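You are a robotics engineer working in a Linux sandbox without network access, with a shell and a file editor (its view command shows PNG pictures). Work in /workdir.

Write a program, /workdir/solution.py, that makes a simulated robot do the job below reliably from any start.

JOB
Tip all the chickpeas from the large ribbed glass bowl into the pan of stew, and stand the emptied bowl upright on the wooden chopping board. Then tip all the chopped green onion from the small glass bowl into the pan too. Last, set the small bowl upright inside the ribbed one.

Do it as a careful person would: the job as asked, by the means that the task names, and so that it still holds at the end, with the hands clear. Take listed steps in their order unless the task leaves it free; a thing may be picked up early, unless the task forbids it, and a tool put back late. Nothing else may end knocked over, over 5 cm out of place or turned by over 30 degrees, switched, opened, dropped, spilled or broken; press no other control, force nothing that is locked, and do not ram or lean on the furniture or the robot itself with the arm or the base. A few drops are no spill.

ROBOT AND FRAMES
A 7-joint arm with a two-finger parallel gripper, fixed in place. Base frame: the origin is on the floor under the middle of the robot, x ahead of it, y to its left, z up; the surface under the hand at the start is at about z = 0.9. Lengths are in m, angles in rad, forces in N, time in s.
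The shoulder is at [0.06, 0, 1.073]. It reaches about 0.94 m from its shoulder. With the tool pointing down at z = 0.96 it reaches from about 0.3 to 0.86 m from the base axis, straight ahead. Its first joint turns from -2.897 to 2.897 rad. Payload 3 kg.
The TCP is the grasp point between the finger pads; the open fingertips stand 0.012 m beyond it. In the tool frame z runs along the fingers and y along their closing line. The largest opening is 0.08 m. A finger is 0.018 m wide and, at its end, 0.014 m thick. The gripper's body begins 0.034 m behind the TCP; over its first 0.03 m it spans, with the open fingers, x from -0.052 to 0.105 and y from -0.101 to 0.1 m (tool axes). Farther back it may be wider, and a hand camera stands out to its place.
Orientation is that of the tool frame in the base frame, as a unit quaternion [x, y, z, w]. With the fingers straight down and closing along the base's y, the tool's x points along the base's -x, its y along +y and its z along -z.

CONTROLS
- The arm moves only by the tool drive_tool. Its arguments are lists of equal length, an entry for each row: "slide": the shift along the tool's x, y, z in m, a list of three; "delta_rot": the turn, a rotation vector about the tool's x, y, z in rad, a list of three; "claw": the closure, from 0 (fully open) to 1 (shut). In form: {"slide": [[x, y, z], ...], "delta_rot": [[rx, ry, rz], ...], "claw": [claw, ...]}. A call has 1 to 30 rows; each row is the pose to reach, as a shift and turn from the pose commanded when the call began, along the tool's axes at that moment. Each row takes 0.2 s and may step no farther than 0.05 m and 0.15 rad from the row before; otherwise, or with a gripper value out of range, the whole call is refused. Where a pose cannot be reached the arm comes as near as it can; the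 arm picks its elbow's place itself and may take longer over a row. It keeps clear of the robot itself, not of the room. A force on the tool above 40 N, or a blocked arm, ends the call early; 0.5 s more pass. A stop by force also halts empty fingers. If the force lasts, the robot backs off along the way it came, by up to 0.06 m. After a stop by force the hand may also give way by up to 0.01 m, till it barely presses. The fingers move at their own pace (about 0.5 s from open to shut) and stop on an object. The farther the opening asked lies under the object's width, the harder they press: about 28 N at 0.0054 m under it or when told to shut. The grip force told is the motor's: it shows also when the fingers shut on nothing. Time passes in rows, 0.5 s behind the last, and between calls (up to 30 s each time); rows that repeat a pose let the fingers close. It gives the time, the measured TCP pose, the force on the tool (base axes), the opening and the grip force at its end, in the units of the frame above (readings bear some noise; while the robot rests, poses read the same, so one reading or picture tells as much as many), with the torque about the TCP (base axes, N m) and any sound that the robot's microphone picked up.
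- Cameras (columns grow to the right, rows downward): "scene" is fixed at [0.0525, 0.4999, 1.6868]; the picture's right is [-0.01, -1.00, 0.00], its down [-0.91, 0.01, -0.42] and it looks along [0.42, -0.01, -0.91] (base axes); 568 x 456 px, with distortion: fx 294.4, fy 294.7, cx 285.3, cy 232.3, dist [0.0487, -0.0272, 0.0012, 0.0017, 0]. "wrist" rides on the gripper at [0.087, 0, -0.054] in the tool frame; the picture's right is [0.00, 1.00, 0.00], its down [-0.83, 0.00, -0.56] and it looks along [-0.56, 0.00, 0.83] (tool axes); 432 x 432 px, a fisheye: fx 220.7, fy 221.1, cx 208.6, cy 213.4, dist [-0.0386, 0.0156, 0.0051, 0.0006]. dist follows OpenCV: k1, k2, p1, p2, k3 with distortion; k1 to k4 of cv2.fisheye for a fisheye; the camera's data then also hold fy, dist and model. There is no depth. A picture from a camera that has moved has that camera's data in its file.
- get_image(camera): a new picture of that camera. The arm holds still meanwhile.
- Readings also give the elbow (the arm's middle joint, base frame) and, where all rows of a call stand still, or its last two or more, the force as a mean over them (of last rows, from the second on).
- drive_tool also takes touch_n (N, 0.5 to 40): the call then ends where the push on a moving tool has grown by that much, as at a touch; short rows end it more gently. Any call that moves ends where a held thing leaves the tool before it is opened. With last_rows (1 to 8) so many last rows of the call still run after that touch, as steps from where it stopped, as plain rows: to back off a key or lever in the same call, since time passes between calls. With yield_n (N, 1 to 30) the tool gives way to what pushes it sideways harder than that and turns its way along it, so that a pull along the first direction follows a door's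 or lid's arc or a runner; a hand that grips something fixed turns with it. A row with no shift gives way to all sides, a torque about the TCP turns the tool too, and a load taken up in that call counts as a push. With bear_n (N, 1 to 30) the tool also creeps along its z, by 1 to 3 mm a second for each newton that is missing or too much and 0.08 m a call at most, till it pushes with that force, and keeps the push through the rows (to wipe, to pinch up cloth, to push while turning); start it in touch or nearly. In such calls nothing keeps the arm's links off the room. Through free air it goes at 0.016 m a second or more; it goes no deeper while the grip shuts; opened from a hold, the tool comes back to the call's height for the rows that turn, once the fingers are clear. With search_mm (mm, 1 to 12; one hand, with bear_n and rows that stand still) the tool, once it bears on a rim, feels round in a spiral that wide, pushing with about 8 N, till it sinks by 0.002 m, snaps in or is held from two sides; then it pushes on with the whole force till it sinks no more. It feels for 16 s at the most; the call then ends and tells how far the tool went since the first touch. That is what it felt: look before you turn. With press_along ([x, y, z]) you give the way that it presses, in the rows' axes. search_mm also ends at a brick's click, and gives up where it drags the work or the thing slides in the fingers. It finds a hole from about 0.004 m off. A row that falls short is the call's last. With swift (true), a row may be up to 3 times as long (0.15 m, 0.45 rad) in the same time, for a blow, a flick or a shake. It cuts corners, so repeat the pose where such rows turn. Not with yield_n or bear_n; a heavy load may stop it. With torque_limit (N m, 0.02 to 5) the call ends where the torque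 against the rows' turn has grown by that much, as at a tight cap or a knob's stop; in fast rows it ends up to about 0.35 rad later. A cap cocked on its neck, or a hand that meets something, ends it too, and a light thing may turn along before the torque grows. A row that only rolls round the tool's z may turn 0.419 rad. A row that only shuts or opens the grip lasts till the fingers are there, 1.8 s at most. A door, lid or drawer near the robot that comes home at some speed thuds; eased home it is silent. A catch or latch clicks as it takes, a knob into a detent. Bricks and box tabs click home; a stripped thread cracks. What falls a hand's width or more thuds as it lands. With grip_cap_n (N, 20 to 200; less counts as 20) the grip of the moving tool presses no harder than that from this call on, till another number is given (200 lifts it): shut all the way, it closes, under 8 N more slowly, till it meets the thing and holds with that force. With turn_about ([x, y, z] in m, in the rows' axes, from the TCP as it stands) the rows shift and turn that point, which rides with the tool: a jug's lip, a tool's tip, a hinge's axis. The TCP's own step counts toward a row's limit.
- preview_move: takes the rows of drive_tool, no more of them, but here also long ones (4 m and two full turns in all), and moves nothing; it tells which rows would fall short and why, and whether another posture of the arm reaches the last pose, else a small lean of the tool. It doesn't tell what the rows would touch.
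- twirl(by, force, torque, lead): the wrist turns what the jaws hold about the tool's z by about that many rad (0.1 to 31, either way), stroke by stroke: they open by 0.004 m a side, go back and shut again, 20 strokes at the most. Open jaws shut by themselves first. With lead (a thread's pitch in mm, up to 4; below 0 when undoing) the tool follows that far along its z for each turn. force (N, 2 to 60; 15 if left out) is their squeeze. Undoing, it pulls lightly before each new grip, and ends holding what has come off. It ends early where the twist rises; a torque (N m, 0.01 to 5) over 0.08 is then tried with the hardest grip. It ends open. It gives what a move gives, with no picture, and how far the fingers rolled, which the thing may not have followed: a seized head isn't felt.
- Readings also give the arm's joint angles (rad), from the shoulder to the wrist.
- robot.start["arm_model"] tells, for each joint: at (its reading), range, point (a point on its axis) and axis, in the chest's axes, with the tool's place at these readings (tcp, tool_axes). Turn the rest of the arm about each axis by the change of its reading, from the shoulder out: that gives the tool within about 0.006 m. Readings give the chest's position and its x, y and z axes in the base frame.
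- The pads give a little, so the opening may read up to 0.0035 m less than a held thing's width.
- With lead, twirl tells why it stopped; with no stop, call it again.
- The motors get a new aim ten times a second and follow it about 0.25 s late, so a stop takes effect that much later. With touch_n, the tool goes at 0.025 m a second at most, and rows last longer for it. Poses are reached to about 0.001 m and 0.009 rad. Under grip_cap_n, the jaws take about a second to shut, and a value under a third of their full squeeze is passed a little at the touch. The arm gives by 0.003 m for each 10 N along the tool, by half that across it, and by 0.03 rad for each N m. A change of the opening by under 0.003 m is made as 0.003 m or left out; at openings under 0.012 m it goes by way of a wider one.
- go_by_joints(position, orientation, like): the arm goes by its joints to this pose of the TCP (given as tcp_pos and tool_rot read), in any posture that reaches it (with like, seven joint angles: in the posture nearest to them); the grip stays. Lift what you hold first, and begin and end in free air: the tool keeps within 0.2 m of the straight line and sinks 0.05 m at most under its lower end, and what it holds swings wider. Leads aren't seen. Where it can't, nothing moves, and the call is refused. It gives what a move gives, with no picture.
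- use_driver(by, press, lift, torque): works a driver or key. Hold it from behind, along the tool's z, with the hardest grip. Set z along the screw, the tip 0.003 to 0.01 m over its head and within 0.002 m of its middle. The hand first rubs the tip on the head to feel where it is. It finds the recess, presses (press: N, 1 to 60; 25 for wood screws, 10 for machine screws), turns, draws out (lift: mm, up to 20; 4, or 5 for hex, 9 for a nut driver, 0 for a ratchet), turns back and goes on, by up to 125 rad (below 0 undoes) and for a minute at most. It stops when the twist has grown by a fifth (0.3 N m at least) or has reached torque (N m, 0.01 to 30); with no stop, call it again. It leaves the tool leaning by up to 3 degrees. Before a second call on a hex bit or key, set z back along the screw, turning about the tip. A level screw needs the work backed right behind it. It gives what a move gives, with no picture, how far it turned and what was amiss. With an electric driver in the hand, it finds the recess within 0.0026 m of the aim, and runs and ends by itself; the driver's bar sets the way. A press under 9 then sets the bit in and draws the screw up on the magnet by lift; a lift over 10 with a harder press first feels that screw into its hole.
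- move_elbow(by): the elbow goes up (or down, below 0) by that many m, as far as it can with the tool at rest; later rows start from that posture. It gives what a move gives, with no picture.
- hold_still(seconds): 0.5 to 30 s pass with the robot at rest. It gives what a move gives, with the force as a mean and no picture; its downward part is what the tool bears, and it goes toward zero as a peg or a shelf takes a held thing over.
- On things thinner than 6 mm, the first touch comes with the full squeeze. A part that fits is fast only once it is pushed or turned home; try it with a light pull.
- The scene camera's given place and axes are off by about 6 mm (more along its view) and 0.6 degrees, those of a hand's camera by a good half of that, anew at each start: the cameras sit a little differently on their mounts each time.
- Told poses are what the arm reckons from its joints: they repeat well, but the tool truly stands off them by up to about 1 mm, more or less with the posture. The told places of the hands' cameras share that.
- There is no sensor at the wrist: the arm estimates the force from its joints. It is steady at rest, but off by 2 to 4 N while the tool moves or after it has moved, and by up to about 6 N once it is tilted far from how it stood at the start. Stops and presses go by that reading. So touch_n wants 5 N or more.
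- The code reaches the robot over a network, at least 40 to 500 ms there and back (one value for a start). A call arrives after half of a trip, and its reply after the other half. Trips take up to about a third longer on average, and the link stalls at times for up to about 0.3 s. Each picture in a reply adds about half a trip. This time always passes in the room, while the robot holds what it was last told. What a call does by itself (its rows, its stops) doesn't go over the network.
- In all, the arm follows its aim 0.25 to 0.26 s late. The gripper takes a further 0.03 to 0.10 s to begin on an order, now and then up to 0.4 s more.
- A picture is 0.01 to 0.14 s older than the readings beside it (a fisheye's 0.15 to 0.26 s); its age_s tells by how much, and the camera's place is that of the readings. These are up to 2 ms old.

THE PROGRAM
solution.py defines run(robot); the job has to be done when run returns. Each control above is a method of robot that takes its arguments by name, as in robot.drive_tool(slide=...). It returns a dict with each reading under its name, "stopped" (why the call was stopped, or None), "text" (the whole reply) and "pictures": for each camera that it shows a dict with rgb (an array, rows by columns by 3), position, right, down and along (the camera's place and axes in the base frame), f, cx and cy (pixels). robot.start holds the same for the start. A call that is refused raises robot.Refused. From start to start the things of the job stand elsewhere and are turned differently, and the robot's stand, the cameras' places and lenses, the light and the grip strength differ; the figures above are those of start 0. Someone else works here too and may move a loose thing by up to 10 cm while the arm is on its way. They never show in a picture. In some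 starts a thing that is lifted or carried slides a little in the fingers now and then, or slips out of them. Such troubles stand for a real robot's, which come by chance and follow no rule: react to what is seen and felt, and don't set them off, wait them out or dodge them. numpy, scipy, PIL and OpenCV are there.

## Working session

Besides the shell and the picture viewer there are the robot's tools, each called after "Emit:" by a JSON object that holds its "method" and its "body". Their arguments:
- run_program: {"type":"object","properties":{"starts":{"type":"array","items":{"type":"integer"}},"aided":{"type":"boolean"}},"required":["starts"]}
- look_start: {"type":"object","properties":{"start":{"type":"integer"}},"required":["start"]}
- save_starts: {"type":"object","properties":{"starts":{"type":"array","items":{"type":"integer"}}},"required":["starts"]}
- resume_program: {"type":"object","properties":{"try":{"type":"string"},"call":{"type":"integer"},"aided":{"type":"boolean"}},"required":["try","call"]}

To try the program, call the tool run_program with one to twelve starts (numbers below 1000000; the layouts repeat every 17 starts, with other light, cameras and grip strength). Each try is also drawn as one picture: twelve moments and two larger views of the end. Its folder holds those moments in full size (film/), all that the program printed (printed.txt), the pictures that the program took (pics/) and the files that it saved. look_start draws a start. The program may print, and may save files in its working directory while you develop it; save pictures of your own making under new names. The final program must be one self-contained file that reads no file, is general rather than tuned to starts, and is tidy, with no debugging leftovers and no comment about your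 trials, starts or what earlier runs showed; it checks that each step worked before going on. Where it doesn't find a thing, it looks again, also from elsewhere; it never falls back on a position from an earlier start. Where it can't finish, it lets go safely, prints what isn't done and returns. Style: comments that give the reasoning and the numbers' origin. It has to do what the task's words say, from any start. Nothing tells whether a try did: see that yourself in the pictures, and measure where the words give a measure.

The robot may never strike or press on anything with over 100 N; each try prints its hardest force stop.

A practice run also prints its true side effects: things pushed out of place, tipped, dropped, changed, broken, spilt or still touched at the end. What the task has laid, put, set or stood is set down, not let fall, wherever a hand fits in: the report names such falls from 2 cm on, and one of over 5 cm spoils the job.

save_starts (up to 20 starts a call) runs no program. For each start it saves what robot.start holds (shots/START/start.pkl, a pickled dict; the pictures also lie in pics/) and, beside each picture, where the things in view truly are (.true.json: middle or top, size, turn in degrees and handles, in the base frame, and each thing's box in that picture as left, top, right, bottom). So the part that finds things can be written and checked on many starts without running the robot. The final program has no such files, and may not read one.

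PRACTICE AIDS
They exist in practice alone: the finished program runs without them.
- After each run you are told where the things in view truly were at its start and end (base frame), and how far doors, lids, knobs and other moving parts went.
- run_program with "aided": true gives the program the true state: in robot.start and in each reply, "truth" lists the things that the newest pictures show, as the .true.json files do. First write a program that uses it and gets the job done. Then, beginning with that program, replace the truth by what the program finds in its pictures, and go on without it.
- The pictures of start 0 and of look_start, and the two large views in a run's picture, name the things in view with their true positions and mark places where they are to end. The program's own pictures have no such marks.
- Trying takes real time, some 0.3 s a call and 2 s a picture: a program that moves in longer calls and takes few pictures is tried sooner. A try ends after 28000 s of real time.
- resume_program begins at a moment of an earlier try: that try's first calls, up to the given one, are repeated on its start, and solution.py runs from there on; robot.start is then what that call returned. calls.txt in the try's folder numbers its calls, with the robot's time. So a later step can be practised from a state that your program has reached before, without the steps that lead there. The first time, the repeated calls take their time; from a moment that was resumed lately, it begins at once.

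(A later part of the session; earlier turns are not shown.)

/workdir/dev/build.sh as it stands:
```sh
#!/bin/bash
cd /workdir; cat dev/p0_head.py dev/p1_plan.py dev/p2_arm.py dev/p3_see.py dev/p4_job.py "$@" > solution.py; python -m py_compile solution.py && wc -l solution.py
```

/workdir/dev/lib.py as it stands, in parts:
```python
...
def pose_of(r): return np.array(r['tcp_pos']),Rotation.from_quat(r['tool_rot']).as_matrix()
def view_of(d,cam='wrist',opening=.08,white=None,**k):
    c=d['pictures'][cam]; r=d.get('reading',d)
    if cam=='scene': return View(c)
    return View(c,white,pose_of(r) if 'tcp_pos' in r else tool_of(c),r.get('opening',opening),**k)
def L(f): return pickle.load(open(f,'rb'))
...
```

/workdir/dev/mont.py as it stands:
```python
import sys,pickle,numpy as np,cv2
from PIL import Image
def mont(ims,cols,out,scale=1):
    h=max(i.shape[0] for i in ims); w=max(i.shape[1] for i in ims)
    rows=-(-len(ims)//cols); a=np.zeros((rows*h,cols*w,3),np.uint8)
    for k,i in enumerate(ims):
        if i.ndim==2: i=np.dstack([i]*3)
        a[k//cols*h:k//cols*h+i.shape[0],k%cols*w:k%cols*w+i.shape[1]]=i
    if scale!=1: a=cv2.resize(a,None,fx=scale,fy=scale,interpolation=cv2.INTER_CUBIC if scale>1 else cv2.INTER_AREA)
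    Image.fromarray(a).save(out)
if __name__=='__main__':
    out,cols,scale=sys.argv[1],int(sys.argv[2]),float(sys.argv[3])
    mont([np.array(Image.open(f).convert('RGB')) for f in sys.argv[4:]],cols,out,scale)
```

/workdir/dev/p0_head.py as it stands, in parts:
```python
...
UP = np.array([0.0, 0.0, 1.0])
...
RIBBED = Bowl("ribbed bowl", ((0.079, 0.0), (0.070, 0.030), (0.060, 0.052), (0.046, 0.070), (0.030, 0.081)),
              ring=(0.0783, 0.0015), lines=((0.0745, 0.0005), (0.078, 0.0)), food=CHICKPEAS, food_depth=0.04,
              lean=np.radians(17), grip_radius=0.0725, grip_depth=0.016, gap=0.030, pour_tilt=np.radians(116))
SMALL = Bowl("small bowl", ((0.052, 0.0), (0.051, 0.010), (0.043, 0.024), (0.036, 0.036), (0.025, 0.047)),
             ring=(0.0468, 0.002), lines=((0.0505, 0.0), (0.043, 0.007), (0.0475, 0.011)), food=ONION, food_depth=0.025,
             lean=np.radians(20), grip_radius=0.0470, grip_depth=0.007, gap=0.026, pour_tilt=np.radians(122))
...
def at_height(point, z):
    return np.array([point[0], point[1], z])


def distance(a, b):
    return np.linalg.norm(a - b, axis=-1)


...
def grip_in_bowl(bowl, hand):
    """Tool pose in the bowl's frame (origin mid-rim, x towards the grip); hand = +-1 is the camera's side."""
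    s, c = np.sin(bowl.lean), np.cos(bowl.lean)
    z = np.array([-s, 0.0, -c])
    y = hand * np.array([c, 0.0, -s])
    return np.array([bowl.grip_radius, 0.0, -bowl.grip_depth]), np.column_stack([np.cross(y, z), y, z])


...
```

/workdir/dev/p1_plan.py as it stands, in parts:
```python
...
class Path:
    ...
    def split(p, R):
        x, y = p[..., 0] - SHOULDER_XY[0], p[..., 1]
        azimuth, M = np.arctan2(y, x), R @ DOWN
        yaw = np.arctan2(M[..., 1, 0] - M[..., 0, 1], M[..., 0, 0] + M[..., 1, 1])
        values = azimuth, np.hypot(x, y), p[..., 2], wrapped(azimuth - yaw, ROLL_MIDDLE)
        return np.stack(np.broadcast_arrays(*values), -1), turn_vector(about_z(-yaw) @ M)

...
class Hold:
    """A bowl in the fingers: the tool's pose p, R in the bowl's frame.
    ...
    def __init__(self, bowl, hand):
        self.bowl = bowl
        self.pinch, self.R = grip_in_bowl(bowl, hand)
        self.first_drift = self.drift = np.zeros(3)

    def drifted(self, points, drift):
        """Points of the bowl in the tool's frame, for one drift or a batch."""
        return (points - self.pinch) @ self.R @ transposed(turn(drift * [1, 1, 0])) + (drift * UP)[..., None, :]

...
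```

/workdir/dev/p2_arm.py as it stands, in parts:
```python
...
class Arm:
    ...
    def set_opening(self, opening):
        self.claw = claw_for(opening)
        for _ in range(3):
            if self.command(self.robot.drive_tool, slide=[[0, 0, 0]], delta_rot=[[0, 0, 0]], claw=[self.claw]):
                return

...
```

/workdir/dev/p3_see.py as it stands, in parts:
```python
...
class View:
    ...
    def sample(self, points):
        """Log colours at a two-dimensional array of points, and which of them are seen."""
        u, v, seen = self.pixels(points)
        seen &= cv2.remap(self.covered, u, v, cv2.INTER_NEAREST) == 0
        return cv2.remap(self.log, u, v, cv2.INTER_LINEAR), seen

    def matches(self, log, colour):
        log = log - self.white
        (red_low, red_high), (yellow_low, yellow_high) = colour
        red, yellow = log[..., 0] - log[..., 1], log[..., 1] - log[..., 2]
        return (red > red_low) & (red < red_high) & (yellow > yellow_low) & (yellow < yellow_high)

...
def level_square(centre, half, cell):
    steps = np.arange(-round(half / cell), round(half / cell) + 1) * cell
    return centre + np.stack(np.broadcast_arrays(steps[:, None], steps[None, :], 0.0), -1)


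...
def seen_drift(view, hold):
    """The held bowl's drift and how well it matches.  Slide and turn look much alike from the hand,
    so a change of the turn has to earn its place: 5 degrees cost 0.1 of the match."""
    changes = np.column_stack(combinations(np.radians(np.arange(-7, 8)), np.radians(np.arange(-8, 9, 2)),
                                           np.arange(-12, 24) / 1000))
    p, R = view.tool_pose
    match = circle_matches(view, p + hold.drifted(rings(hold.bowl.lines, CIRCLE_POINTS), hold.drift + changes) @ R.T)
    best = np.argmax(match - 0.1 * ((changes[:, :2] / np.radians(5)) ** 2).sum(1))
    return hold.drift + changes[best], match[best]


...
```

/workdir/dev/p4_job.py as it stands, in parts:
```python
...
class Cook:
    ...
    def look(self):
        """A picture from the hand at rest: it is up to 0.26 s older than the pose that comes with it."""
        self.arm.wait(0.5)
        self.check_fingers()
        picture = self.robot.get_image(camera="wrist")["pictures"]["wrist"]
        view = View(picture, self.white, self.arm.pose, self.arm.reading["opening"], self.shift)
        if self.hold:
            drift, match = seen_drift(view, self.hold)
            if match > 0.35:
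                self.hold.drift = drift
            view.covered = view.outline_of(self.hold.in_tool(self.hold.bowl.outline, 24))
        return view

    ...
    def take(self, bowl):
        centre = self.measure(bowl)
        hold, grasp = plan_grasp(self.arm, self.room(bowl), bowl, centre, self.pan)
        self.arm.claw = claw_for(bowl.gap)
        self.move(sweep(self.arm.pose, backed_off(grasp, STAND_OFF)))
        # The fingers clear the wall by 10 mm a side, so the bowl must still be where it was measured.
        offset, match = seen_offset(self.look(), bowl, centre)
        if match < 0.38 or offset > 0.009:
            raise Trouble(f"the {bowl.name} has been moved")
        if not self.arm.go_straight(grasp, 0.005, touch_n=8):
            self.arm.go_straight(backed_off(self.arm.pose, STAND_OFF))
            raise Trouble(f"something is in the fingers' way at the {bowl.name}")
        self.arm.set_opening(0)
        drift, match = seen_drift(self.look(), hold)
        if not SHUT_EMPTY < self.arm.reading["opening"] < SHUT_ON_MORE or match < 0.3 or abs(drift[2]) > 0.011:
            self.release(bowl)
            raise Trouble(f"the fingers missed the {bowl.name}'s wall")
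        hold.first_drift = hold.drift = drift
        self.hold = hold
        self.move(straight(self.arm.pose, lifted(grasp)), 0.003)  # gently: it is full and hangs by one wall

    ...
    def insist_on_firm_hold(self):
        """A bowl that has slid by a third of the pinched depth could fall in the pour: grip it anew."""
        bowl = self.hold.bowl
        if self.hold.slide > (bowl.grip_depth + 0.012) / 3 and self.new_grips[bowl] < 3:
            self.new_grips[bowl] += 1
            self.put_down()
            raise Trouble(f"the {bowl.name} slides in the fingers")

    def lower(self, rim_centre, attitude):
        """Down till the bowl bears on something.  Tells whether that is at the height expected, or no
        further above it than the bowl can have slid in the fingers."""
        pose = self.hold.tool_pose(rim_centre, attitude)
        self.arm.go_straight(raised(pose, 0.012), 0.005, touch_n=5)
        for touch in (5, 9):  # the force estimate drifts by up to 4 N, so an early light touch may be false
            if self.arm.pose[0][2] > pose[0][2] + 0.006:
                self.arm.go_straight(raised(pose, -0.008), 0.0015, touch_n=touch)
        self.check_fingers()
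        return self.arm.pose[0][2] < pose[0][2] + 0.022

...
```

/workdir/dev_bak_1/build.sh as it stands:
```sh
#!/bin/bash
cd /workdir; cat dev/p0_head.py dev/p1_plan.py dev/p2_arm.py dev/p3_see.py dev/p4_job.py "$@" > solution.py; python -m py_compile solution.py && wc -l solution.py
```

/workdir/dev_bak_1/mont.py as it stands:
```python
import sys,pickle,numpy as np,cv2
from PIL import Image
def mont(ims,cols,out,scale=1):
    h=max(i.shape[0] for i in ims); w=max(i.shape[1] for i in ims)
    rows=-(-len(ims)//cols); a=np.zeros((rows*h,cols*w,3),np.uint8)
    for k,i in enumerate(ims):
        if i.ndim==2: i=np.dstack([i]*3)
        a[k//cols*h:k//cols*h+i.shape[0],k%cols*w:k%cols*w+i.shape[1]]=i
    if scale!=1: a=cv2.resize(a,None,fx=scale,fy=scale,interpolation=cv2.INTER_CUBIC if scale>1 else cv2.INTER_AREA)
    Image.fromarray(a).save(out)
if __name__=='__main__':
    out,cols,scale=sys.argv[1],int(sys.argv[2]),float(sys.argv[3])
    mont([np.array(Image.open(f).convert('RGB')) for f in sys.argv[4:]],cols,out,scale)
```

```bash
cd /workdir/dev; cat spy.py; echo ------; cat e8.py; echo ------; cat mk9.py; echo -----; cat show.py; echo ----; cat ms.py; echo ----; cat t19.py; cat lib.py; ls ../runs | tail -30
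```

```text
import pickle as _pk
class Spy:
    """Development only: logs every call, and what truly moves."""
    def __init__(s,robot):
        s.r=robot; s.start=robot.start; s.Refused=robot.Refused; s.n=0; s.pos={}; s.inhand=None; s.last=robot.start; s.log=[]
        s.see(robot.start,'start')
    def see(s,r,name):
        if 'tcp_pos' in r: s.last=r
        l=s.last; p=np.array(l['tcp_pos']); R=Rotation.from_quat(l['tool_rot']).as_matrix()
        s.log.append((s.n,name,{k:v for k,v in r.items() if k!='pictures'}))
        for k in r:
            if 'sound' in k or 'heard' in k or 'out of reach' in k: print('  #',s.n,l['time_s'],k[:12],r[k],l['joint angles'] if 'reach' in k else '')
        if name=='preview_move' and 'would fall' in r['text']: print('  #',s.n,'PREVIEW',r['text'].split('(',1)[1][:70])
        if r.get('stopped') and 'as much as was asked' not in r['stopped']: print('  #',s.n,'STOP',r['stopped'][:150])
        if r.get('pictures') and name!='start':
            d=dict(r); d['reading']={k:v for k,v in l.items() if k!='pictures'}; _pk.dump(d,open(f'img{s.n:03d}.pkl','wb'))
        held=l['finger_force']>10 and l['opening']>.001
        for x in r.get('truth',[]):
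            if 'centre' not in x or 'moves' in x: continue
            c=np.array(x['centre']); nm=x['name']; loc=(c-p)@R
            if 'glass bowl' in nm and held and (np.linalg.norm(loc)<.1 or s.inhand and s.inhand[0]==nm) and not (s.inhand and s.inhand[0]!=nm):
                if s.inhand is None or np.linalg.norm(loc-s.inhand[1])>.0045:
                    if s.inhand: print('  #',s.n,l['time_s'],'SLID',nm[:6],np.round((loc-s.inhand[1])*1e3),'tilt',x['tilt'],'z',c[2],'open',l['opening'])
                    s.inhand=(nm,loc)
                s.pos.pop(nm,None); continue
            if nm in s.pos and np.linalg.norm(c-s.pos[nm])>.011:
                print('  #',s.n,l['time_s'],'MOVED',nm,np.round(c-s.pos[nm],3),'tilt',x.get('tilt'),'tcp dist %.2f'%np.linalg.norm(c-p))
                s.pos[nm]=c
            s.pos.setdefault(nm,c)
        if not held or l['opening']<.001: s.inhand=None
    def __getattr__(s,name):
        def f(**k):
            s.n+=1; r=getattr(s.r,name)(**k); s.see(r,name); return r
        return f
_sd=seen_drift
def seen_drift(view,hold):
    d,m=_sd(view,hold)
    if not hold.drift.any() and (abs(d[2])>.006 or m<.45): print('  # first drift',hold.bowl.name,np.round([*np.degrees(d[:2]),d[2]*1e3]),'%.2f'%m)
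    return d,m
_run=run
def run(robot):
    spy=Spy(robot)
    try: _run(spy)
    finally: _pk.dump(spy.log,open('log.pkl','wb'))
------

import pickle
def run(robot):
    arm=Arm.__new__(Arm); arm.robot=robot; arm.reading=robot.start; arm.claw=1.0
    arm.wait(0.5) if 'tcp_pos' not in robot.start else None
    p0=arm.pose
    def rep(tag):
        d=robot.get_image(camera='wrist'); pickle.dump(d,open(f'img_{tag}.pkl','wb'))
        t=[x for x in d['truth'] if x['name']==NAME+' glass bowl'][0]; p,R=arm.pose
        print(tag,arm.reading['time_s'],arm.reading['tcp_pos'],arm.reading['opening'],arm.reading['finger_force'],arm.reading['force'],np.round(((t['centre']-p)@R)*1e3),t['tilt'])
    for k,h in enumerate((.005,.01,.02,.03,.045,.06,.08,.1,.128)):
        arm.go_straight(raised(p0,h),.015); rep(k)
------
import sys
s=open('dev/e8.py').read()
s=s[:s.index("    for k,h in")]+sys.argv[1]+"\n"
s=''.join(open(f'dev/{f}.py').read() for f in('p0_head','p1_plan','p2_arm'))+s
open('solution.py','w').write(s)
-----
exec(open('dev/lib.py').read())
run,a,b=sys.argv[1],int(sys.argv[2]),int(sys.argv[3]); nm=sys.argv[4] if len(sys.argv)>4 else 'ribbed'
for n,name,r in L(f'runs/{run}/log.pkl'):
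    if a<=n<=b and name not in('preview_move','get_image'):
        t=[x for x in r.get('truth',[]) if x['name']==nm+' glass bowl']
        print(n,name[:5],r.get('time_s'),r.get('tcp_pos'),r.get('opening'),r.get('finger_force'),r.get('force'),t and (t[0]['centre'],t[0]['tilt'],t[0]['foot_top_z'][0]),(r.get('stopped') or '')[:30])
----
import sys,glob; sys.path.insert(0,'dev')
from mont import *
# usage: ms.py out cols scale files(pkl)
ims=[]
for f in sys.argv[4:]:
    d=pickle.load(open(f,'rb')); p=d['pictures']; im=list(p.values())[0]['rgb'].copy()
    cv2.putText(im,f.split('/')[-1][:-4],(5,425),0,.6,(255,255,0),2); ims.append(im)
mont(ims,int(sys.argv[2]),sys.argv[1],float(sys.argv[3]))
----
exec(open('dev/lib.py').read())
# new seen_drift on stored pictures
E=[]
for run in sorted(glob.glob('runs/01[34]*')):
  hold=None
  for f in sorted(glob.glob(f'{run}/img*.pkl')):
    d=L(f); r=d['reading']
    if not(r['finger_force']>10 and r['opening']>.001): hold=None; continue
    p,R=pose_of(r); T={b:np.array(x['centre']) for b,nm in((RIBBED,'ribbed'),(SMALL,'small')) for x in d['truth'] if x['name']==nm+' glass bowl'}
    t0=time.time()
    if hold is None:
        b=min(T,key=lambda b:distance(T[b],p)); l0=(T[b]-p)@R; hold=Hold(b,-np.sign(l0[1])); dr,m=seen_drift(view_of(d),hold); hold.first_drift=hold.drift=dr
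        print(run[5:],b.name,'first',np.round([*np.degrees(dr[:2]),dr[2]*1e3]),'%.2f'%m,'%.2fs'%(time.time()-t0)); continue
    dr,m=seen_drift(view_of(d),hold)
    if m>.35: hold.drift=dr
    e=((hold.pinch-hold.p)@hold.R-((T[b]-p)@R-l0))*1e3; E.append(e)
    if abs(hold.slide)>.004 or np.abs(e).max()>5 or m<.45: print('    ',f[-7:-4],'slide %.0f'%(hold.slide*1e3),'true',np.round(((T[b]-p)@R-l0)*1e3),'e',np.round(e),'%.2f'%m)
print(np.sqrt((np.array(E)**2).mean(0)))
import sys,pickle,json,time,glob,os
sys.path.insert(0,'dev')
for f in ('p0_head','p1_plan','p2_arm','p3_see','truthworld'): exec(open(f'dev/{f}.py').read())
from mont import mont
np.set_printoptions(precision=2,suppress=True,linewidth=170)
CC=np.array([[0,1,0],[-.83,0,-.56],[-.56,0,.83]]); CC=CC/np.linalg.norm(CC,axis=1)[:,None]
def tool_of(c):
    R=np.array([c['right'],c['down'],c['along']]).T@CC
    return np.array(c['position'])-R@CAMERA_IN_TOOL,R
def pose_of(r): return np.array(r['tcp_pos']),Rotation.from_quat(r['tool_rot']).as_matrix()
def view_of(d,cam='wrist',opening=.08,white=None,**k):
    c=d['pictures'][cam]; r=d.get('reading',d)
    if cam=='scene': return View(c)
    return View(c,white,pose_of(r) if 'tcp_pos' in r else tool_of(c),r.get('opening',opening),**k)
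def L(f): return pickle.load(open(f,'rb'))
def truth0(s): return world(sum([json.load(open(f'shots/{s}/pics/000_{c}.true.json'))['things'] for c in ('scene','wrist')],[]))
def shots():
    for s in sorted(int(x) for x in os.listdir('shots')): yield s,L(f'shots/{s}/start.pkl'),truth0(s)
def snaps(pat):
    for dd in sorted(glob.glob('runs/007*')+glob.glob('runs/011*')):
        s=int(dd.split('start')[1]); W0=truth0(s)
        for f in sorted(glob.glob(dd+'/snap*'+pat+'.pkl')):
            d=L(f); yield s,f,d,world(d['truth'],W0)
def hues(log): return log[..., 0] - log[..., 1], log[..., 1] - log[..., 2]
014_start15
014_start16
014_start18
014_start19
014_start21
014_start22
014_start24
014_start25
014_start7
015_start17
015_start20
015_start23
015_start26
015_start27
015_start28
015_start29
015_start30
016_start20
017_start20
018_start20
019_start20
020_start20
021_start20
022_start31
022_start32
022_start33
022_start34
022_start35
022_start36
023_start35
```

```bash
cd /workdir; cat runs/022_start35/printed.txt | head -80; cat runs/022_start35/calls.txt | head -50
```

```text
FAULT pan
  # 24 44.3 SLID ribbed [-0. 18. 28.] tilt 18 z 1.016 open 0.0081
  # 29 STOP stopped in row 19: the held thing left the tool; the commanded pose is now the measured one
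Trying again: the ribbed bowl slipped out of the fingers.
Trying again: the ribbed bowl is not to be seen upright on the board.
Trying again: the ribbed bowl is not to be seen upright on the board.
Trying again: the ribbed bowl is not to be seen upright on the board.
Trying again: the ribbed bowl is not to be seen upright on the board.
Trying again: the ribbed bowl is not to be seen upright on the board.
Trying again: the ribbed bowl is not to be seen upright on the board.
Not done, as the ribbed bowl is not to be seen upright on the board: tipping the chickpeas into the pan and standing their bowl on the board; tipping the onion into the pan and setting its bowl in the ribbed one.
1 2.0 s drive_tool
2 4.9 s go_by_joints
3 6.0 s hold_still
4 6.2 s get_image
5 8.6 s go_by_joints
6 9.8 s hold_still
7 9.9 s get_image
8 11.7 s preview_move
9 16.4 s drive_tool
10 17.5 s hold_still
11 17.6 s get_image
12 18.4 s preview_move
13 21.9 s drive_tool
14 23.1 s hold_still
15 23.2 s get_image
16 24.9 s preview_move
17 29.0 s drive_tool
18 30.1 s hold_still
19 30.3 s get_image
20 35.0 s drive_tool
21 36.1 s drive_tool
22 37.3 s hold_still
23 37.4 s get_image
24 44.3 s drive_tool
25 48.0 s drive_tool
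26 49.1 s hold_still
27 49.2 s get_image
28 50.1 s preview_move
29 54.6 s drive_tool
30 55.8 s drive_tool
31 59.7 s drive_tool
32 62.3 s go_by_joints
33 63.4 s hold_still
34 63.6 s get_image
35 66.0 s go_by_joints
36 67.2 s hold_still
37 67.3 s get_image
38 69.1 s preview_move
39 73.7 s drive_tool
40 74.9 s hold_still
41 75.0 s get_image
42 75.8 s preview_move
43 78.1 s drive_tool
44 79.2 s hold_still
45 79.4 s get_image
46 80.2 s preview_move
47 83.6 s drive_tool
48 84.8 s hold_still
49 85.0 s get_image
50 85.8 s preview_move
```

```bash
cd /workdir; python dev/show.py 022_start35 18 31 ribbed; python dev/ms.py /tmp/a.png 3 1.0 runs/022_start35/img019.pkl runs/022_start35/img023.pkl runs/022_start35/img027.pkl
```

```text
18 hold_ 30.1 [0.7128, -0.1197, 1.073] 0.03 0.1 [0.9, 0.3, 0.5] ([0.81, -0.121, 0.963], 0, 0.922) 
20 drive 35.0 [0.74, -0.1206, 0.9873] 0.03 0.2 [0.0, 0.0, 0.3] ([0.81, -0.121, 0.963], 0, 0.922) 
21 drive 36.1 [0.7402, -0.1201, 0.9875] 0.0036 19.8 [0.9, 1.3, 0.8] ([0.811, -0.122, 0.963], 0, 0.921) 
22 hold_ 37.3 [0.7402, -0.1202, 0.9875] 0.0036 20.6 [0.9, 1.5, 1.1] ([0.811, -0.122, 0.963], 0, 0.921) 
24 drive 44.3 [0.7397, -0.1211, 1.0733] 0.0081 20.3 [-1.5, 1.5, -6.9] ([0.801, -0.123, 1.016], 18, 0.949) 
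25 drive 48.0 [0.7397, -0.1205, 1.1144] 0.0081 20.1 [-0.7, 0.5, -7.2] ([0.802, -0.122, 1.057], 17, 0.991) 
26 hold_ 49.1 [0.7397, -0.1204, 1.1143] 0.0081 20.1 [-0.7, 0.5, -7.2] ([0.802, -0.122, 1.057], 17, 0.99) 
29 drive 54.6 [0.6378, 0.3027, 1.1085] 0.0 16.0 [0.1, 1.2, 0.2] ([0.66, 0.263, 0.95], 20, 0.876) stopped in row 19: the held th
30 drive 55.8 [0.6378, 0.3028, 1.1085] 0.0801 0.1 [0.2, 1.1, 0.1] ([0.654, 0.26, 0.949], 19, 0.886) 
31 drive 59.7 [0.432, 0.1942, 1.3599] 0.0801 0.1 [0.8, 0.6, -0.4] ([0.654, 0.26, 0.949], 19, 0.886) 
```

View /tmp/a.png

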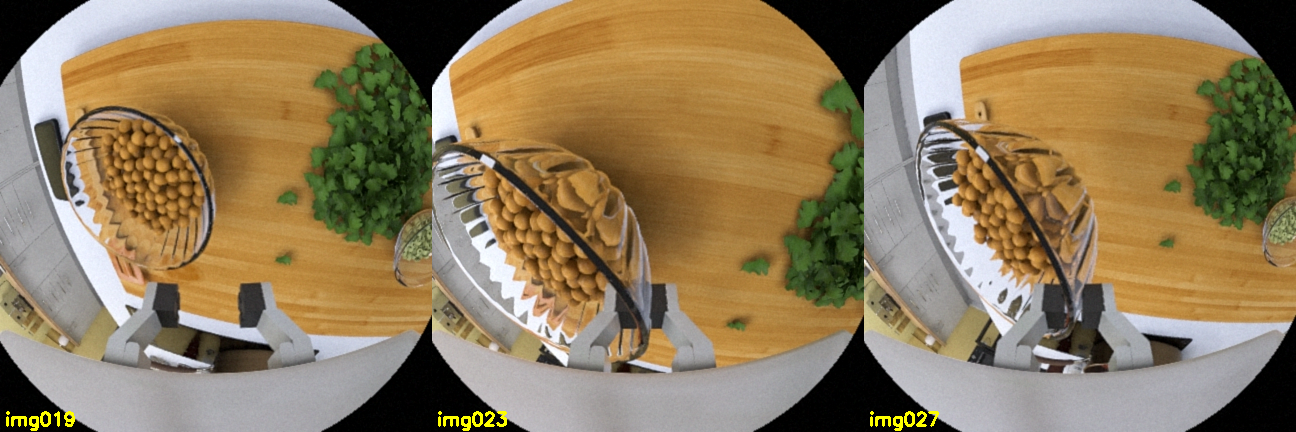

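```bash
cd /workdir; cat > dev/t25.py <<'E'
exec(open('dev/lib.py').read())
import re
for run in sorted(glob.glob('runs/01[345]*')+glob.glob('runs/022*')):
    log=L(run+'/log.pkl'); out=[]
    st=0
    for i,(n,name,r) in enumerate(log):
        if 'finger_force' not in r: continue
        held=r['finger_force']>10 and r['opening']>.001
        if held and st==0: st=1; o0=r['opening']; z0=r['tcp_pos'][2]; f0=r['force'][2]
        if held and st==1 and r['tcp_pos'][2]>z0+.1 and name=='hold_still':
            out.append('o %.4f->%.4f F %.0f W %.1f'%(o0,r['opening'],r['finger_force'],f0-r['force'][2])); st=2
        if not held: st=0
    print(run[5:],' | '.join(out))
t=L('runs/022_start35/log.pkl')[0][2]['truth']
for x in t:
    if 'chick' in x['name'] or 'onion' in x['name'] or 'bowl' in x['name']: print(x)
E
python dev/t25.py
```

```text
013_start0 o 0.0037->0.0039 F 28 W 7.7 | o 0.0040->0.0040 F 28 W 3.2
013_start11 
013_start2 o 0.0037->0.0037 F 43 W 7.7 | o 0.0040->0.0037 F 44 W 4.0
013_start7 o 0.0037->0.0037 F 30 W 8.7
014_start11 o 0.0037->0.0037 F 34 W 8.1 | o 0.0039->0.0037 F 34 W 2.9
014_start12 o 0.0043->0.0047 F 21 W 6.7 | o 0.0035->0.0043 F 21 W 7.0 | o 0.0043->0.0043 F 21 W 3.4
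014_start14 o 0.0037->0.0037 F 25 W 10.3 | o 0.0041->0.0041 F 25 W 3.9
014_start15 o 0.0044->0.0044 F 34 W 7.3 | o 0.0036->0.0036 F 34 W 4.6
014_start16 o 0.0037->0.0037 F 34 W 8.8 | o 0.0037->0.0037 F 34 W 2.3
014_start18 o 0.0036->0.0036 F 44 W 8.9 | o 0.0046->0.0046 F 44 W 6.7
014_start19 o 0.0045->0.0059 F 20 W 7.4 | o 0.0039->0.0051 F 20 W 7.7 | o 0.0037->0.0052 F 20 W 7.7 | o 0.0037->0.0054 F 20 W 9.0 | o 0.0039->0.0039 F 20 W 2.8
014_start21 o 0.0040->0.0040 F 22 W 9.8 | o 0.0046->0.0043 F 22 W 3.6 | o 0.0046->0.0046 F 22 W 5.3
014_start22 o 0.0038->0.0038 F 40 W 8.1 | o 0.0042->0.0042 F 40 W 3.9
014_start24 o 0.0037->0.0037 F 35 W 6.1 | o 0.0045->0.0045 F 35 W 5.7
014_start25 o 0.0053->0.0053 F 30 W 9.7 | o 0.0046->0.0046 F 30 W 1.8
014_start7 o 0.0037->0.0037 F 30 W 5.9 | o 0.0046->0.0046 F 30 W 2.3
015_start17 o 0.0036->0.0039 F 22 W 7.2 | o 0.0036->0.0036 F 22 W 3.0
015_start20 o 0.0053->0.0053 F 38 W 7.7 | o 0.0037->0.0037 F 38 W 8.2 | o 0.0039->0.0035 F 38 W 2.1 | o 0.0041->0.0041 F 38 W 1.9
015_start23 o 0.0048->0.0046 F 36 W 9.8 | o 0.0043->0.0043 F 36 W 1.9
015_start26 o 0.0048->0.0049 F 25 W 8.9 | o 0.0037->0.0037 F 26 W 7.4 | o 0.0039->0.0039 F 25 W 2.2
015_start27 o 0.0043->0.0043 F 31 W 7.5 | o 0.0047->0.0047 F 32 W 1.9
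015_start28 o 0.0038->0.0043 F 21 W 8.5 | o 0.0035->0.0035 F 21 W 5.6
015_start29 o 0.0042->0.0042 F 43 W 7.6 | o 0.0046->0.0046 F 43 W 2.5
015_start30 o 0.0036->0.0040 F 27 W 7.5 | o 0.0043->0.0043 F 26 W 2.2
022_start31 o 0.0036->0.0036 F 40 W 9.3 | o 0.0042->0.0042 F 41 W 7.9 | o 0.0039->0.0039 F 42 W 4.6
022_start32 o 0.0038->0.0038 F 39 W 9.2 | o 0.0042->0.0042 F 39 W 0.2
022_start33 o 0.0037->0.0043 F 22 W 8.4 | o 0.0037->0.0043 F 21 W 5.6 | o 0.0037->0.0034 F 21 W 0.7 | o 0.0042->0.0042 F 21 W 0.6
022_start34 o 0.0042->0.0038 F 36 W 7.0 | o 0.0036->0.0036 F 36 W 9.0 | o 0.0036->0.0034 F 36 W 7.0 | o 0.0044->0.0044 F 36 W 3.1
022_start35 o 0.0036->0.0081 F 20 W 8.0
022_start36 o 0.0038->0.0038 F 32 W 8.0 | o 0.0043->0.0043 F 32 W 3.2
{'name': 'ribbed glass bowl', 'centre': [0.81, -0.121, 0.963], 'size': [0.159, 0.157, 0.081], 'yaw': 11.0, 'tilt': 0, 'foot_top_z': [0.922, 1.003]}
{'name': 'small glass bowl', 'centre': [0.493, -0.095, 0.946], 'size': [0.105, 0.103, 0.047], 'yaw': 1.0, 'tilt': 0, 'foot_top_z': [0.922, 0.969]}
```

```bash
cd /workdir; python dev/mk9.py "    global NAME; NAME='ribbed'
    arm.claw=claw_for(.03)
    g=backed_off(p0,-.09-.009)
    print(arm.go_straight(g,.005,touch_n=8)); rep('a')
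    arm.set_opening(0); arm.wait(.5); rep('b')
    arm.go_straight(raised(g,.128),.003); arm.wait(.5); rep('c')
    p,R=arm.pose
    arm.go_straight((p+[-.1,.2,0],R),.025); arm.wait(.5); rep('d')
    arm.go_straight((p,R),.025); arm.wait(.5); rep('e')"
```

```text
(no output)
```

Emit:
{"method": "resume_program", "body": {"try": "022_start35", "call": 18, "aided": true}}

```text
start 35: the program ran to its end; ended at 59 s after 15 calls; force stops 0; side effects: chickpea bowl is still touched; picture: runs/024_start35/film.png
truly, at the start (base frame, m): ribbed glass bowl middle [0.81, -0.121, 0.963], turned 11.0 degrees; saute pan middle [0.68, 0.445, 0.966], turned -11.0 degrees; bamboo chopping board middle [0.585, -0.048, 0.911], turned 1.0 degrees; small glass bowl middle [0.493, -0.095, 0.946], turned 1.0 degrees
truly, at the end (base frame, m): ribbed glass bowl middle [0.808, -0.121, 1.068], turned 10.0 degrees; saute pan middle [0.68, 0.445, 0.966], turned -11.0 degrees; bamboo chopping board middle [0.585, -0.048, 0.911], turned 1.0 degrees; small glass bowl middle [0.493, -0.095, 0.946], turned 1.0 degrees; slotted wooden spatula middle [0.916, -0.044, 0.929], turned 94.0 degrees; phone middle [1.052, -0.108, 0.905], turned 92.0 degrees
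True
a 35.2 [0.7418, -0.1198, 0.9782] 0.03 0.1 [0.2, 0.2, 0.0] [  1. -61.  34.] 0
b 37.6 [0.7421, -0.1193, 0.9785] 0.0039 19.7 [1.9, 2.1, 1.0] [  2. -60.  35.] 0
c 49.3 [0.7415, -0.119, 1.105] 0.0069 20.3 [-0.9, 0.7, -7.7] [  3. -51.  56.] 11
d 53.7 [0.6423, 0.081, 1.1062] 0.0069 19.1 [-0.4, 1.1, -5.0] [  3. -52.  56.] 11
e 58.7 [0.7416, -0.1188, 1.1066] 0.0066 20.1 [-1.0, -0.2, -6.5] [  3. -52.  56.] 10
```

```bash
cd /workdir; cat > dev/t26.py <<'E'
exec(open('dev/lib.py').read())
ims=[]
for run in sorted(glob.glob('runs/01[345]*')+glob.glob('runs/022*')):
    for f in sorted(glob.glob(run+'/img*.pkl')):
        d=L(f); r=d['reading']
        T=[x for x in d['truth'] if x['name']=='ribbed glass bowl']
        if not T: continue
        c=np.array(T[0]['centre']); v=view_of(d)
        if np.linalg.norm(v.position[:2]-c[:2])<.03 and v.position[2]<1.25:
            pts=level_square(at_height(c,1.003),.085,.001)
            log,seen=v.sample(pts)
            rgb=np.clip(np.exp(log)-8,0,255).astype(np.uint8)
            cv2.putText(rgb,run.split('start')[1],(2,14),0,.5,(0,0,255),1)
            ims.append(rgb); break
mont(ims,7,'/tmp/a.png',1.0)
E
python dev/t26.py
```

```text
(no output)
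```

View /tmp/a.png

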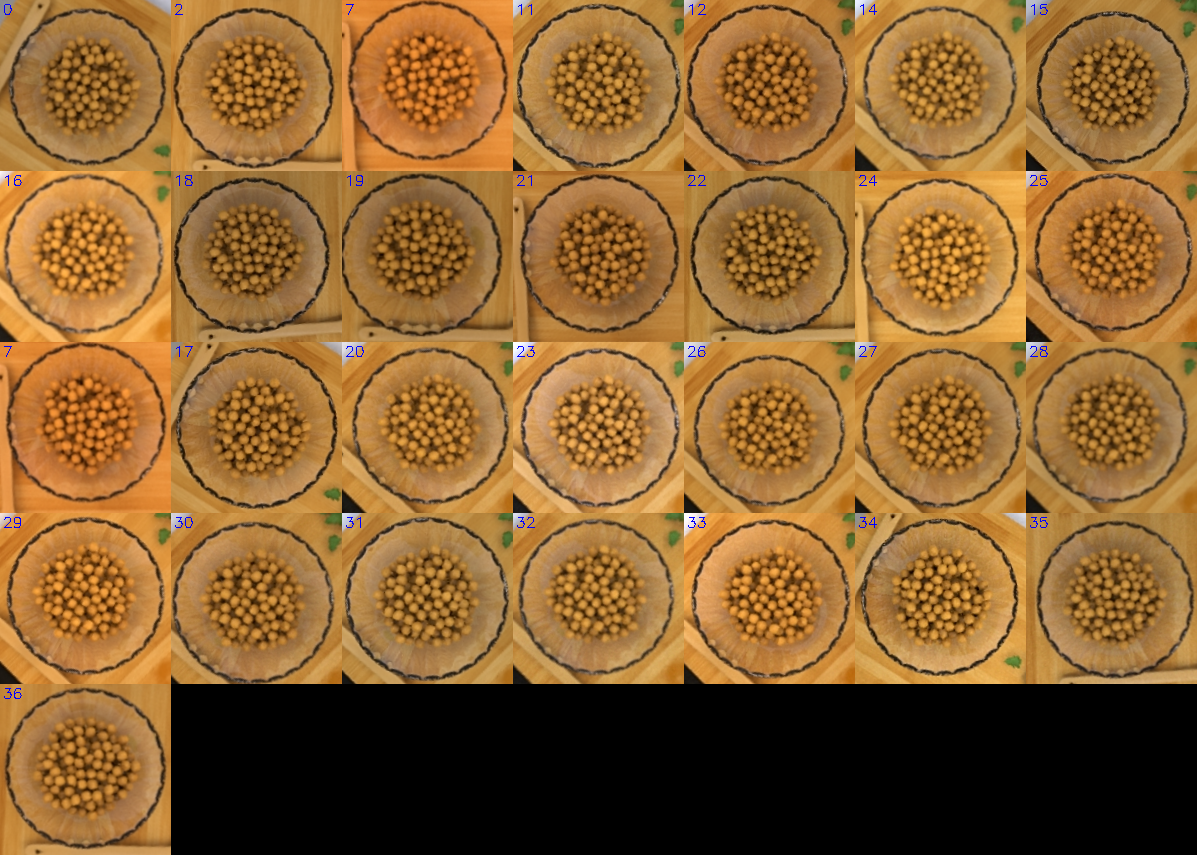

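```bash
cd /workdir; python dev/ms.py /tmp/a.png 3 1.0 runs/024_start35/img_a.pkl runs/024_start35/img_b.pkl runs/024_start35/img_c.pkl
```

```text
(no output)
```

View /tmp/a.png

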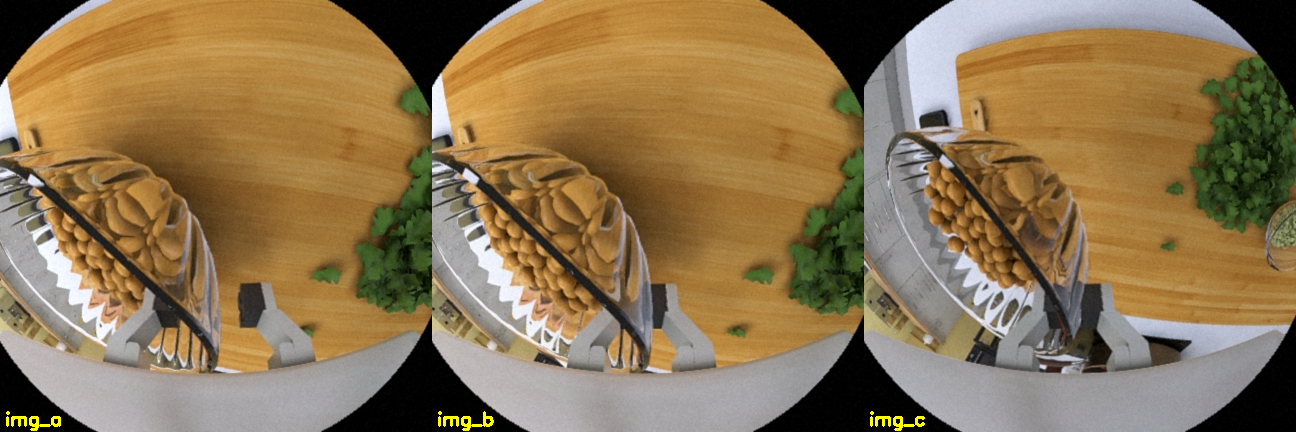

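```bash
cd /workdir; cat > dev/t27.py <<'E'
exec(open('dev/lib.py').read())
for run in sorted(glob.glob('runs/01[345]*')+glob.glob('runs/022*')):
    log=L(run+'/log.pkl'); out=[]; st=0
    for i,(n,name,r) in enumerate(log):
        if 'finger_force' not in r or 'truth' not in r: continue
        held=r['finger_force']>10 and r['opening']>.001
        if not held: st=0; continue
        p,R=pose_of(r)
        T=[x for x in r['truth'] if 'glass bowl' in x['name']]
        if st==0:
            if not T: continue
            x=min(T,key=lambda x:distance(np.array(x['centre']),p)); nm=x['name']; st=1; o0=r['opening']; l0=(np.array(x['centre'])-p)@R; R0=R; seen=set()
            continue
        T=[x for x in T if x['name']==nm]
        if T and name=='hold_still' and abs(R[2,2]-R0[2,2])<.01 and abs(R[2,1]-R0[2,1])<.03:
            dl=((np.array(T[0]['centre'])-p)@R-l0)*1e3; do=(r['opening']-o0)*1e3
            if T[0]['tilt']>2 or abs(do)>.6 or np.abs(dl).max()>4:
                out.append('%d %s do %.1f tilt %d dl %s'%(n,nm[0],do,T[0]['tilt'],np.round(dl)))
    if out: print(run[5:],'\n    '.join(['']+out))
E
python dev/t27.py
```

```text
013_start0 
    24 r do 0.2 tilt 3 dl [-0.  1.  1.]
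013_start2 
    84 s do -0.9 tilt 2 dl [1. 0. 7.]
014_start12 
    25 r do 0.4 tilt 4 dl [-1.  2.  3.]
    61 r do 0.8 tilt 4 dl [1. 2. 4.]
    65 r do 1.2 tilt 4 dl [1. 3. 4.]
014_start14 
    68 s do 0.0 tilt 3 dl [ 0.  1. -0.]
014_start19 
    25 r do 1.4 tilt 7 dl [-1.  5.  7.]
    31 r do 0.2 tilt 3 dl [-1.  2.  4.]
    61 r do 1.2 tilt 6 dl [0. 5. 6.]
    97 r do 1.5 tilt 7 dl [0. 5. 7.]
    133 r do 1.7 tilt 7 dl [1. 5. 7.]
    138 r do 1.8 tilt 7 dl [0. 5. 7.]
014_start21 
    25 r do 0.0 tilt 3 dl [-0. -2.  3.]
    68 s do -0.3 tilt 3 dl [ 0.  2. 17.]
    74 s do -0.3 tilt 0 dl [ 0. -0. 15.]
014_start22 
    74 s do 0.0 tilt 3 dl [-2.  0.  1.]
    81 s do 0.0 tilt 3 dl [-1. -0.  1.]
014_start25 
    25 r do 0.0 tilt 3 dl [ 1. -1.  2.]
    31 r do 0.0 tilt 2 dl [ 0. -3.  4.]
    38 r do -0.1 tilt 6 dl [ 4. -2.  3.]
    43 r do -0.3 tilt 5 dl [ 3. -2.  8.]
    46 r do -0.3 tilt 4 dl [ 3. -2.  7.]
    53 r do -0.3 tilt 4 dl [ 3. -2.  7.]
    56 r do -0.3 tilt 4 dl [ 2. -2.  7.]
    63 r do -0.7 tilt 5 dl [ 3. -2. 11.]
    66 r do -0.7 tilt 5 dl [ 2. -2. 10.]
    72 r do -1.5 tilt 6 dl [ 1. -1. 11.]
    76 r do -1.5 tilt 4 dl [ 1. -1. 11.]
    83 r do -1.5 tilt 4 dl [ 0. -2. 11.]
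    86 r do -1.5 tilt 3 dl [-0. -2. 11.]
    93 r do -1.5 tilt 3 dl [-1. -1. 12.]
015_start17 
    50 r do 0.3 tilt 3 dl [0. 1. 2.]
    54 r do 0.6 tilt 3 dl [1. 1. 3.]
015_start20 
    28 r do -0.2 tilt 2 dl [ 0. -2.  6.]
    101 s do -0.4 tilt 0 dl [ 0. -1. 10.]
    140 s do -0.4 tilt 4 dl [ 1. -0.  1.]
    147 s do -0.4 tilt 3 dl [2. 1. 1.]
015_start23 
    25 r do -0.2 tilt 3 dl [-1. -1.  2.]
    38 r do -0.5 tilt 5 dl [ 3. -0.  2.]
    73 s do -0.2 tilt 3 dl [ 2. -0.  1.]
    80 s do -0.2 tilt 3 dl [ 2. -0.  0.]
015_start26 
    25 r do 0.1 tilt 3 dl [-1.  2.  3.]
    29 r do -0.5 tilt 3 dl [-1.  2.  6.]
    35 r do -0.7 tilt 3 dl [-2.  2.  5.]
    118 s do -0.5 tilt 0 dl [-0. -2.  6.]
    124 s do -0.7 tilt 3 dl [ 2. -2. 14.]
015_start28 
    42 r do 0.5 tilt 3 dl [-1. -2.  3.]
    46 r do 0.5 tilt 4 dl [ 0. -2.  3.]
015_start29 
    47 r do 0.0 tilt 3 dl [-0.  1.  1.]
022_start31 
    56 r do 0.0 tilt 1 dl [ 0. -1.  8.]
    60 r do 0.0 tilt 1 dl [ 1. -1.  8.]
    67 r do 0.0 tilt 1 dl [ 1. -1.  9.]
    134 s do -1.1 tilt 1 dl [-1. -1.  8.]
    175 s do -0.5 tilt 1 dl [-1. -0.  5.]
    182 s do -0.5 tilt 0 dl [-1. -0.  5.]
022_start33 
    26 r do 0.6 tilt 3 dl [ 1. -2.  3.]
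    30 r do 1.6 tilt 6 dl [ 0. -5.  6.]
    64 r do 0.6 tilt 3 dl [ 1. -2.  4.]
    68 r do 0.9 tilt 5 dl [ 1. -3.  4.]
    106 s do -0.3 tilt 1 dl [-0.  1.  6.]
    110 s do -0.5 tilt 2 dl [-1.  1. 17.]
    158 s do -0.8 tilt 1 dl [-1.  0.  1.]
022_start34 
    74 r do 0.0 tilt 1 dl [ 0. -0.  8.]
    78 r do 0.0 tilt 1 dl [-1. -0.  8.]
    85 r do 0.0 tilt 1 dl [ 0. -0.  7.]
022_start35 
    26 r do 4.5 tilt 17 dl [-0. 18. 28.]
022_start36 
    82 s do -0.8 tilt 3 dl [1. 0. 1.]
```

```bash
cd /workdir; cp -r dev dev_bak_2; python - <<'E'
import re
def sub(f,a,b):
    s=open(f).read(); assert s.count(a)==1,(f,a,s.count(a)); open(f,'w').write(s.replace(a,b))
sub('dev/p0_head.py',"lean=np.radians(17), grip_radius=0.0725, grip_depth=0.016","lean=np.radians(19), grip_radius=0.0698, grip_depth=0.025")
sub('dev/p1_plan.py','''        self.bowl = bowl
        self.pinch, self.R = grip_in_bowl(bowl, hand)
        self.first_drift = self.drift = np.zeros(3)
''','''        self.bowl, self.hand = bowl, hand
        self.pinch, self.R = grip_in_bowl(bowl, hand)
        self.first_drift = self.drift = np.zeros(3)
        self.first_opening = bowl.gap
        self.in_sight = True

    def sag(self, opening):
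        """A sagging bowl pries the jaws apart, with about half the pads' length as its lever."""
        return max(opening - self.first_opening, 0) / 0.015
''')
sub('dev/p3_see.py','''    """The held bowl's drift and how well it matches.  Slide and turn look much alike from the hand,
    so a change of the turn has to earn its place: 5 degrees cost 0.1 of the match."""
    changes =''','''    """The held bowl's drift and how well it matches.  Slide and turn look much alike from the hand,
    so a turn that the jaws don't tell of has to earn its place: 5 degrees cost 0.1 of the match."""
    expected = np.array([hold.first_drift[0] - hold.hand * hold.sag(view.opening), *hold.drift[1:]])
    changes =''')
sub('dev/p3_see.py',"hold.drift + changes) @ R.T)","expected + changes) @ R.T)")
sub('dev/p3_see.py',"return hold.drift + changes[best]","return expected + changes[best]")
E
cat > dev/t19.py <<'E'
exec(open('dev/lib.py').read())
import dataclasses
OLD=dataclasses.replace(RIBBED,lean=np.radians(17),grip_radius=.0725,grip_depth=.016)
E=[];M=[]
for run in sorted(sum([glob.glob('runs/'+a) for a in sys.argv[1:]],[])):
  hold=None; RB=OLD if run<'runs/025' else RIBBED
  for f in sorted(glob.glob(f'{run}/img*.pkl')):
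    d=L(f); r=d['reading']
    if not(r['finger_force']>10 and r['opening']>.001): hold=None; continue
    p,R=pose_of(r); T={b:np.array(x['centre']) for b,nm in((RB,'ribbed'),(SMALL,'small')) for x in d['truth'] if x['name']==nm+' glass bowl'}
    t0=time.time()
    if hold is None:
        b=min(T,key=lambda b:distance(T[b],p)); l0=(T[b]-p)@R; hold=Hold(b,-np.sign(l0[1])); hold.first_opening=r['opening']; dr,m=seen_drift(view_of(d),hold); hold.first_drift=hold.drift=dr
        M.append((b is SMALL,0,m))
        if m<.45 or abs(dr[2])>.006: print(run[5:],b.name,'first',np.round([*np.degrees(dr[:2]),dr[2]*1e3]),'%.2f'%m)
        continue
    dr,m=seen_drift(view_of(d),hold); M.append((b is SMALL,1,m))
    if m>.35: hold.drift=dr
    c=-b.height/2*UP[None]; before,now=hold.drifted(c,np.array([hold.first_drift,hold.drift]))[:,0]
    e=((now-before)-((T[b]-p)@R-l0))*1e3; E.append(e)
    if abs(hold.slide)>.005 or np.abs(e).max()>5 or m<.42: print(run[5:],b.name[0],f[-7:-4],'slide %.0f'%(hold.slide*1e3),'turn',np.round(np.degrees(hold.drift-hold.first_drift)[:2]),'true',np.round(((T[b]-p)@R-l0)*1e3),'e',np.round(e),'%.2f'%m)
print(np.sqrt((np.array(E)**2).mean(0)))
M=np.array(M)
for s in (0,1):
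    for k in (0,1): print(s,k,np.percentile(M[(M[:,0]==s)&(M[:,1]==k),2],[0,5,25,50,100]))
E
python dev/t19.py '01[345]*' '022*'
```

```text
013_start0 small bowl first [1. 0. 7.] 0.63
013_start0 s 087 slide -4 turn [-1.  0.] true [ 1. -2.  2.] e [-1.  3. -5.] 0.41
013_start2 s 085 slide 7 turn [0. 0.] true [0. 0. 7.] e [-0. -0. -0.] 0.67
013_start2 s 090 slide 21 turn [-1.  0.] true [ 1.  2. 19.] e [-1. -2.  2.] 0.63
014_start14 small bowl first [ 0. -2. 10.] 0.45
014_start14 s 089 slide 1 turn [-1.  0.] true [ 0.  1. -1.] e [-0. -0.  2.] 0.37
014_start15 ribbed bowl first [0. 0. 8.] 0.58
014_start18 ribbed bowl first [ 2. -2. 14.] 0.82
014_start18 small bowl first [1. 0. 8.] 0.66
014_start19 ribbed bowl first [3. 0. 7.] 0.80
014_start19 ribbed bowl first [2. 0. 7.] 0.78
014_start19 s 199 slide 5 turn [3. 0.] true [ 0. -0.  1.] e [-0. -1.  2.] 0.35
014_start21 s 069 slide 17 turn [-1.  0.] true [ 0.  2. 17.] e [-0. -2.  1.] 0.68
014_start21 s 075 slide 19 turn [1. 0.] true [ 0. -0. 15.] e [-0. -0.  3.] 0.52
014_start21 s 125 slide 0 turn [0. 2.] true [0. 0. 0.] e [ 1. -0. -0.] 0.32
014_start25 r 064 slide 7 turn [1. 6.] true [ 3. -2. 10.] e [ 2.  1. -3.] 0.75
014_start25 r 067 slide 7 turn [1. 6.] true [ 2. -2. 10.] e [ 3.  1. -2.] 0.76
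014_start25 r 073 slide 6 turn [1. 6.] true [ 1. -2. 11.] e [ 4.  1. -4.] 0.71
014_start25 r 077 slide 8 turn [0. 6.] true [ 1. -1. 11.] e [ 4.  1. -3.] 0.69
014_start25 r 084 slide 3 turn [2. 2.] true [ 0. -2. 11.] e [ 1.  0. -6.] 0.68
014_start25 r 087 slide 4 turn [1. 2.] true [-0. -1. 11.] e [ 2.  1. -6.] 0.69
014_start7 s 098 slide 0 turn [1. 0.] true [1. 0. 1.] e [-1. -1.  0.] 0.29
015_start20 s 102 slide 11 turn [0. 0.] true [ 0. -1. 10.] e [-0.  1.  1.] 0.69
015_start26 ribbed bowl first [0. 0. 7.] 0.71
015_start26 ribbed bowl first [0. 0. 7.] 0.73
015_start26 small bowl first [ 2. -2.  7.] 0.53
015_start26 s 119 slide 7 turn [2. 0.] true [-0. -1.  7.] e [ 0. -0.  2.] 0.56
015_start26 s 125 slide 20 turn [-2.  0.] true [ 2. -2. 14.] e [-2.  3.  5.] 0.46
015_start26 s 129 slide 20 turn [-1.  0.] true [ 2. -1. 14.] e [-2.  2.  5.] 0.46
015_start26 s 131 slide 20 turn [-1.  0.] true [ 2. -1. 14.] e [-2.  2.  5.] 0.46
015_start28 ribbed bowl first [-1.  0.  8.] 0.69
015_start29 ribbed bowl first [1. 2. 8.] 0.74
022_start31 r 057 slide 10 turn [0. 2.] true [ 0. -1.  8.] e [1. 1. 2.] 0.72
022_start31 r 061 slide 10 turn [0. 2.] true [ 1. -1.  8.] e [1. 1. 2.] 0.65
022_start31 r 068 slide 9 turn [0. 2.] true [ 1. -1.  9.] e [1. 1. 0.] 0.66
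022_start31 s 135 slide 8 turn [-1. -2.] true [-1. -1.  8.] e [ 0.  1. -0.] 0.55
022_start31 s 187 slide 11 turn [-1. -2.] true [-1. -0. 10.] e [-0.  1.  0.] 0.58
022_start32 ribbed bowl first [1. 0. 8.] 0.84
022_start33 s 111 slide 16 turn [-2. -2.] true [-0.  1. 17.] e [-1. -0.  1.] 0.80
022_start34 ribbed bowl first [ 2. -2. 10.] 0.77
022_start34 r 075 slide 10 turn [1. 2.] true [ 0. -0.  8.] e [ 1. -1.  1.] 0.75
022_start34 r 079 slide 10 turn [1. 2.] true [-0. -0.  8.] e [ 2. -1.  1.] 0.72
022_start34 r 086 slide 8 turn [0. 2.] true [ 0. -0.  7.] e [1. 0. 1.] 0.74
022_start34 s 132 slide 17 turn [0. 2.] true [ 0. -2. 16.] e [1. 2. 1.] 0.50
022_start34 s 134 slide 20 turn [-1.  2.] true [ 0. -2. 16.] e [1. 2. 3.] 0.49
022_start35 r 027 slide 15 turn [-17.  -2.] true [-0. 18. 28.] e [-2. -2.  3.] 0.77
[1.06 0.98 1.73]
0 0 [0.58 0.67 0.73 0.78 0.86]
0 1 [0.58 0.6  0.66 0.71 0.88]
1 0 [0.45 0.48 0.55 0.58 0.66]
1 1 [0.29 0.45 0.56 0.63 0.8 ]
```

```bash
cd /workdir; python - <<'E'
def sub(f,a,b):
    s=open(f).read(); assert s.count(a)==1,(f,a,s.count(a)); open(f,'w').write(s.replace(a,b))
f='dev/p4_job.py'
sub(f,'''            if match > 0.35:
                self.hold.drift = drift
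''','''            self.hold.in_sight = match > 0.35
            if self.hold.in_sight:
                self.hold.drift = drift
''')
sub(f,'''        self.arm.set_opening(0)
        drift, match''','''        self.arm.set_opening(0)
        hold.first_opening = self.arm.reading["opening"]
        drift, match''')
sub(f,'''        """A bowl that has slid by a third of the pinched depth could fall in the pour: grip it anew."""
        bowl = self.hold.bowl
        if self.hold.slide > (bowl.grip_depth + 0.012) / 3 and self.new_grips[bowl] < 3:
''','''        """A full bowl that has slid or sagged could fall on the way or in the pour: grip it anew.
        The slide is seen to about 2 mm; 10 degrees of sag mean that the jaws are giving way."""
        hold, bowl = self.hold, self.hold.bowl
        firm = hold.in_sight and hold.slide < 0.0065 and hold.sag(self.arm.reading["opening"]) < np.radians(10)
        if not firm and self.new_grips[bowl] < 3:
''')
sub(f,'''further above it than the bowl can have slid in the fingers."""''','''further above it than the bowl can have slid and sagged in the fingers."""''')
sub(f,"pose[0][2] + 0.022","pose[0][2] + 0.45 * self.hold.bowl.radius")
E
dev/build.sh dev/spy.py
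```

```text
1191 solution.py
```

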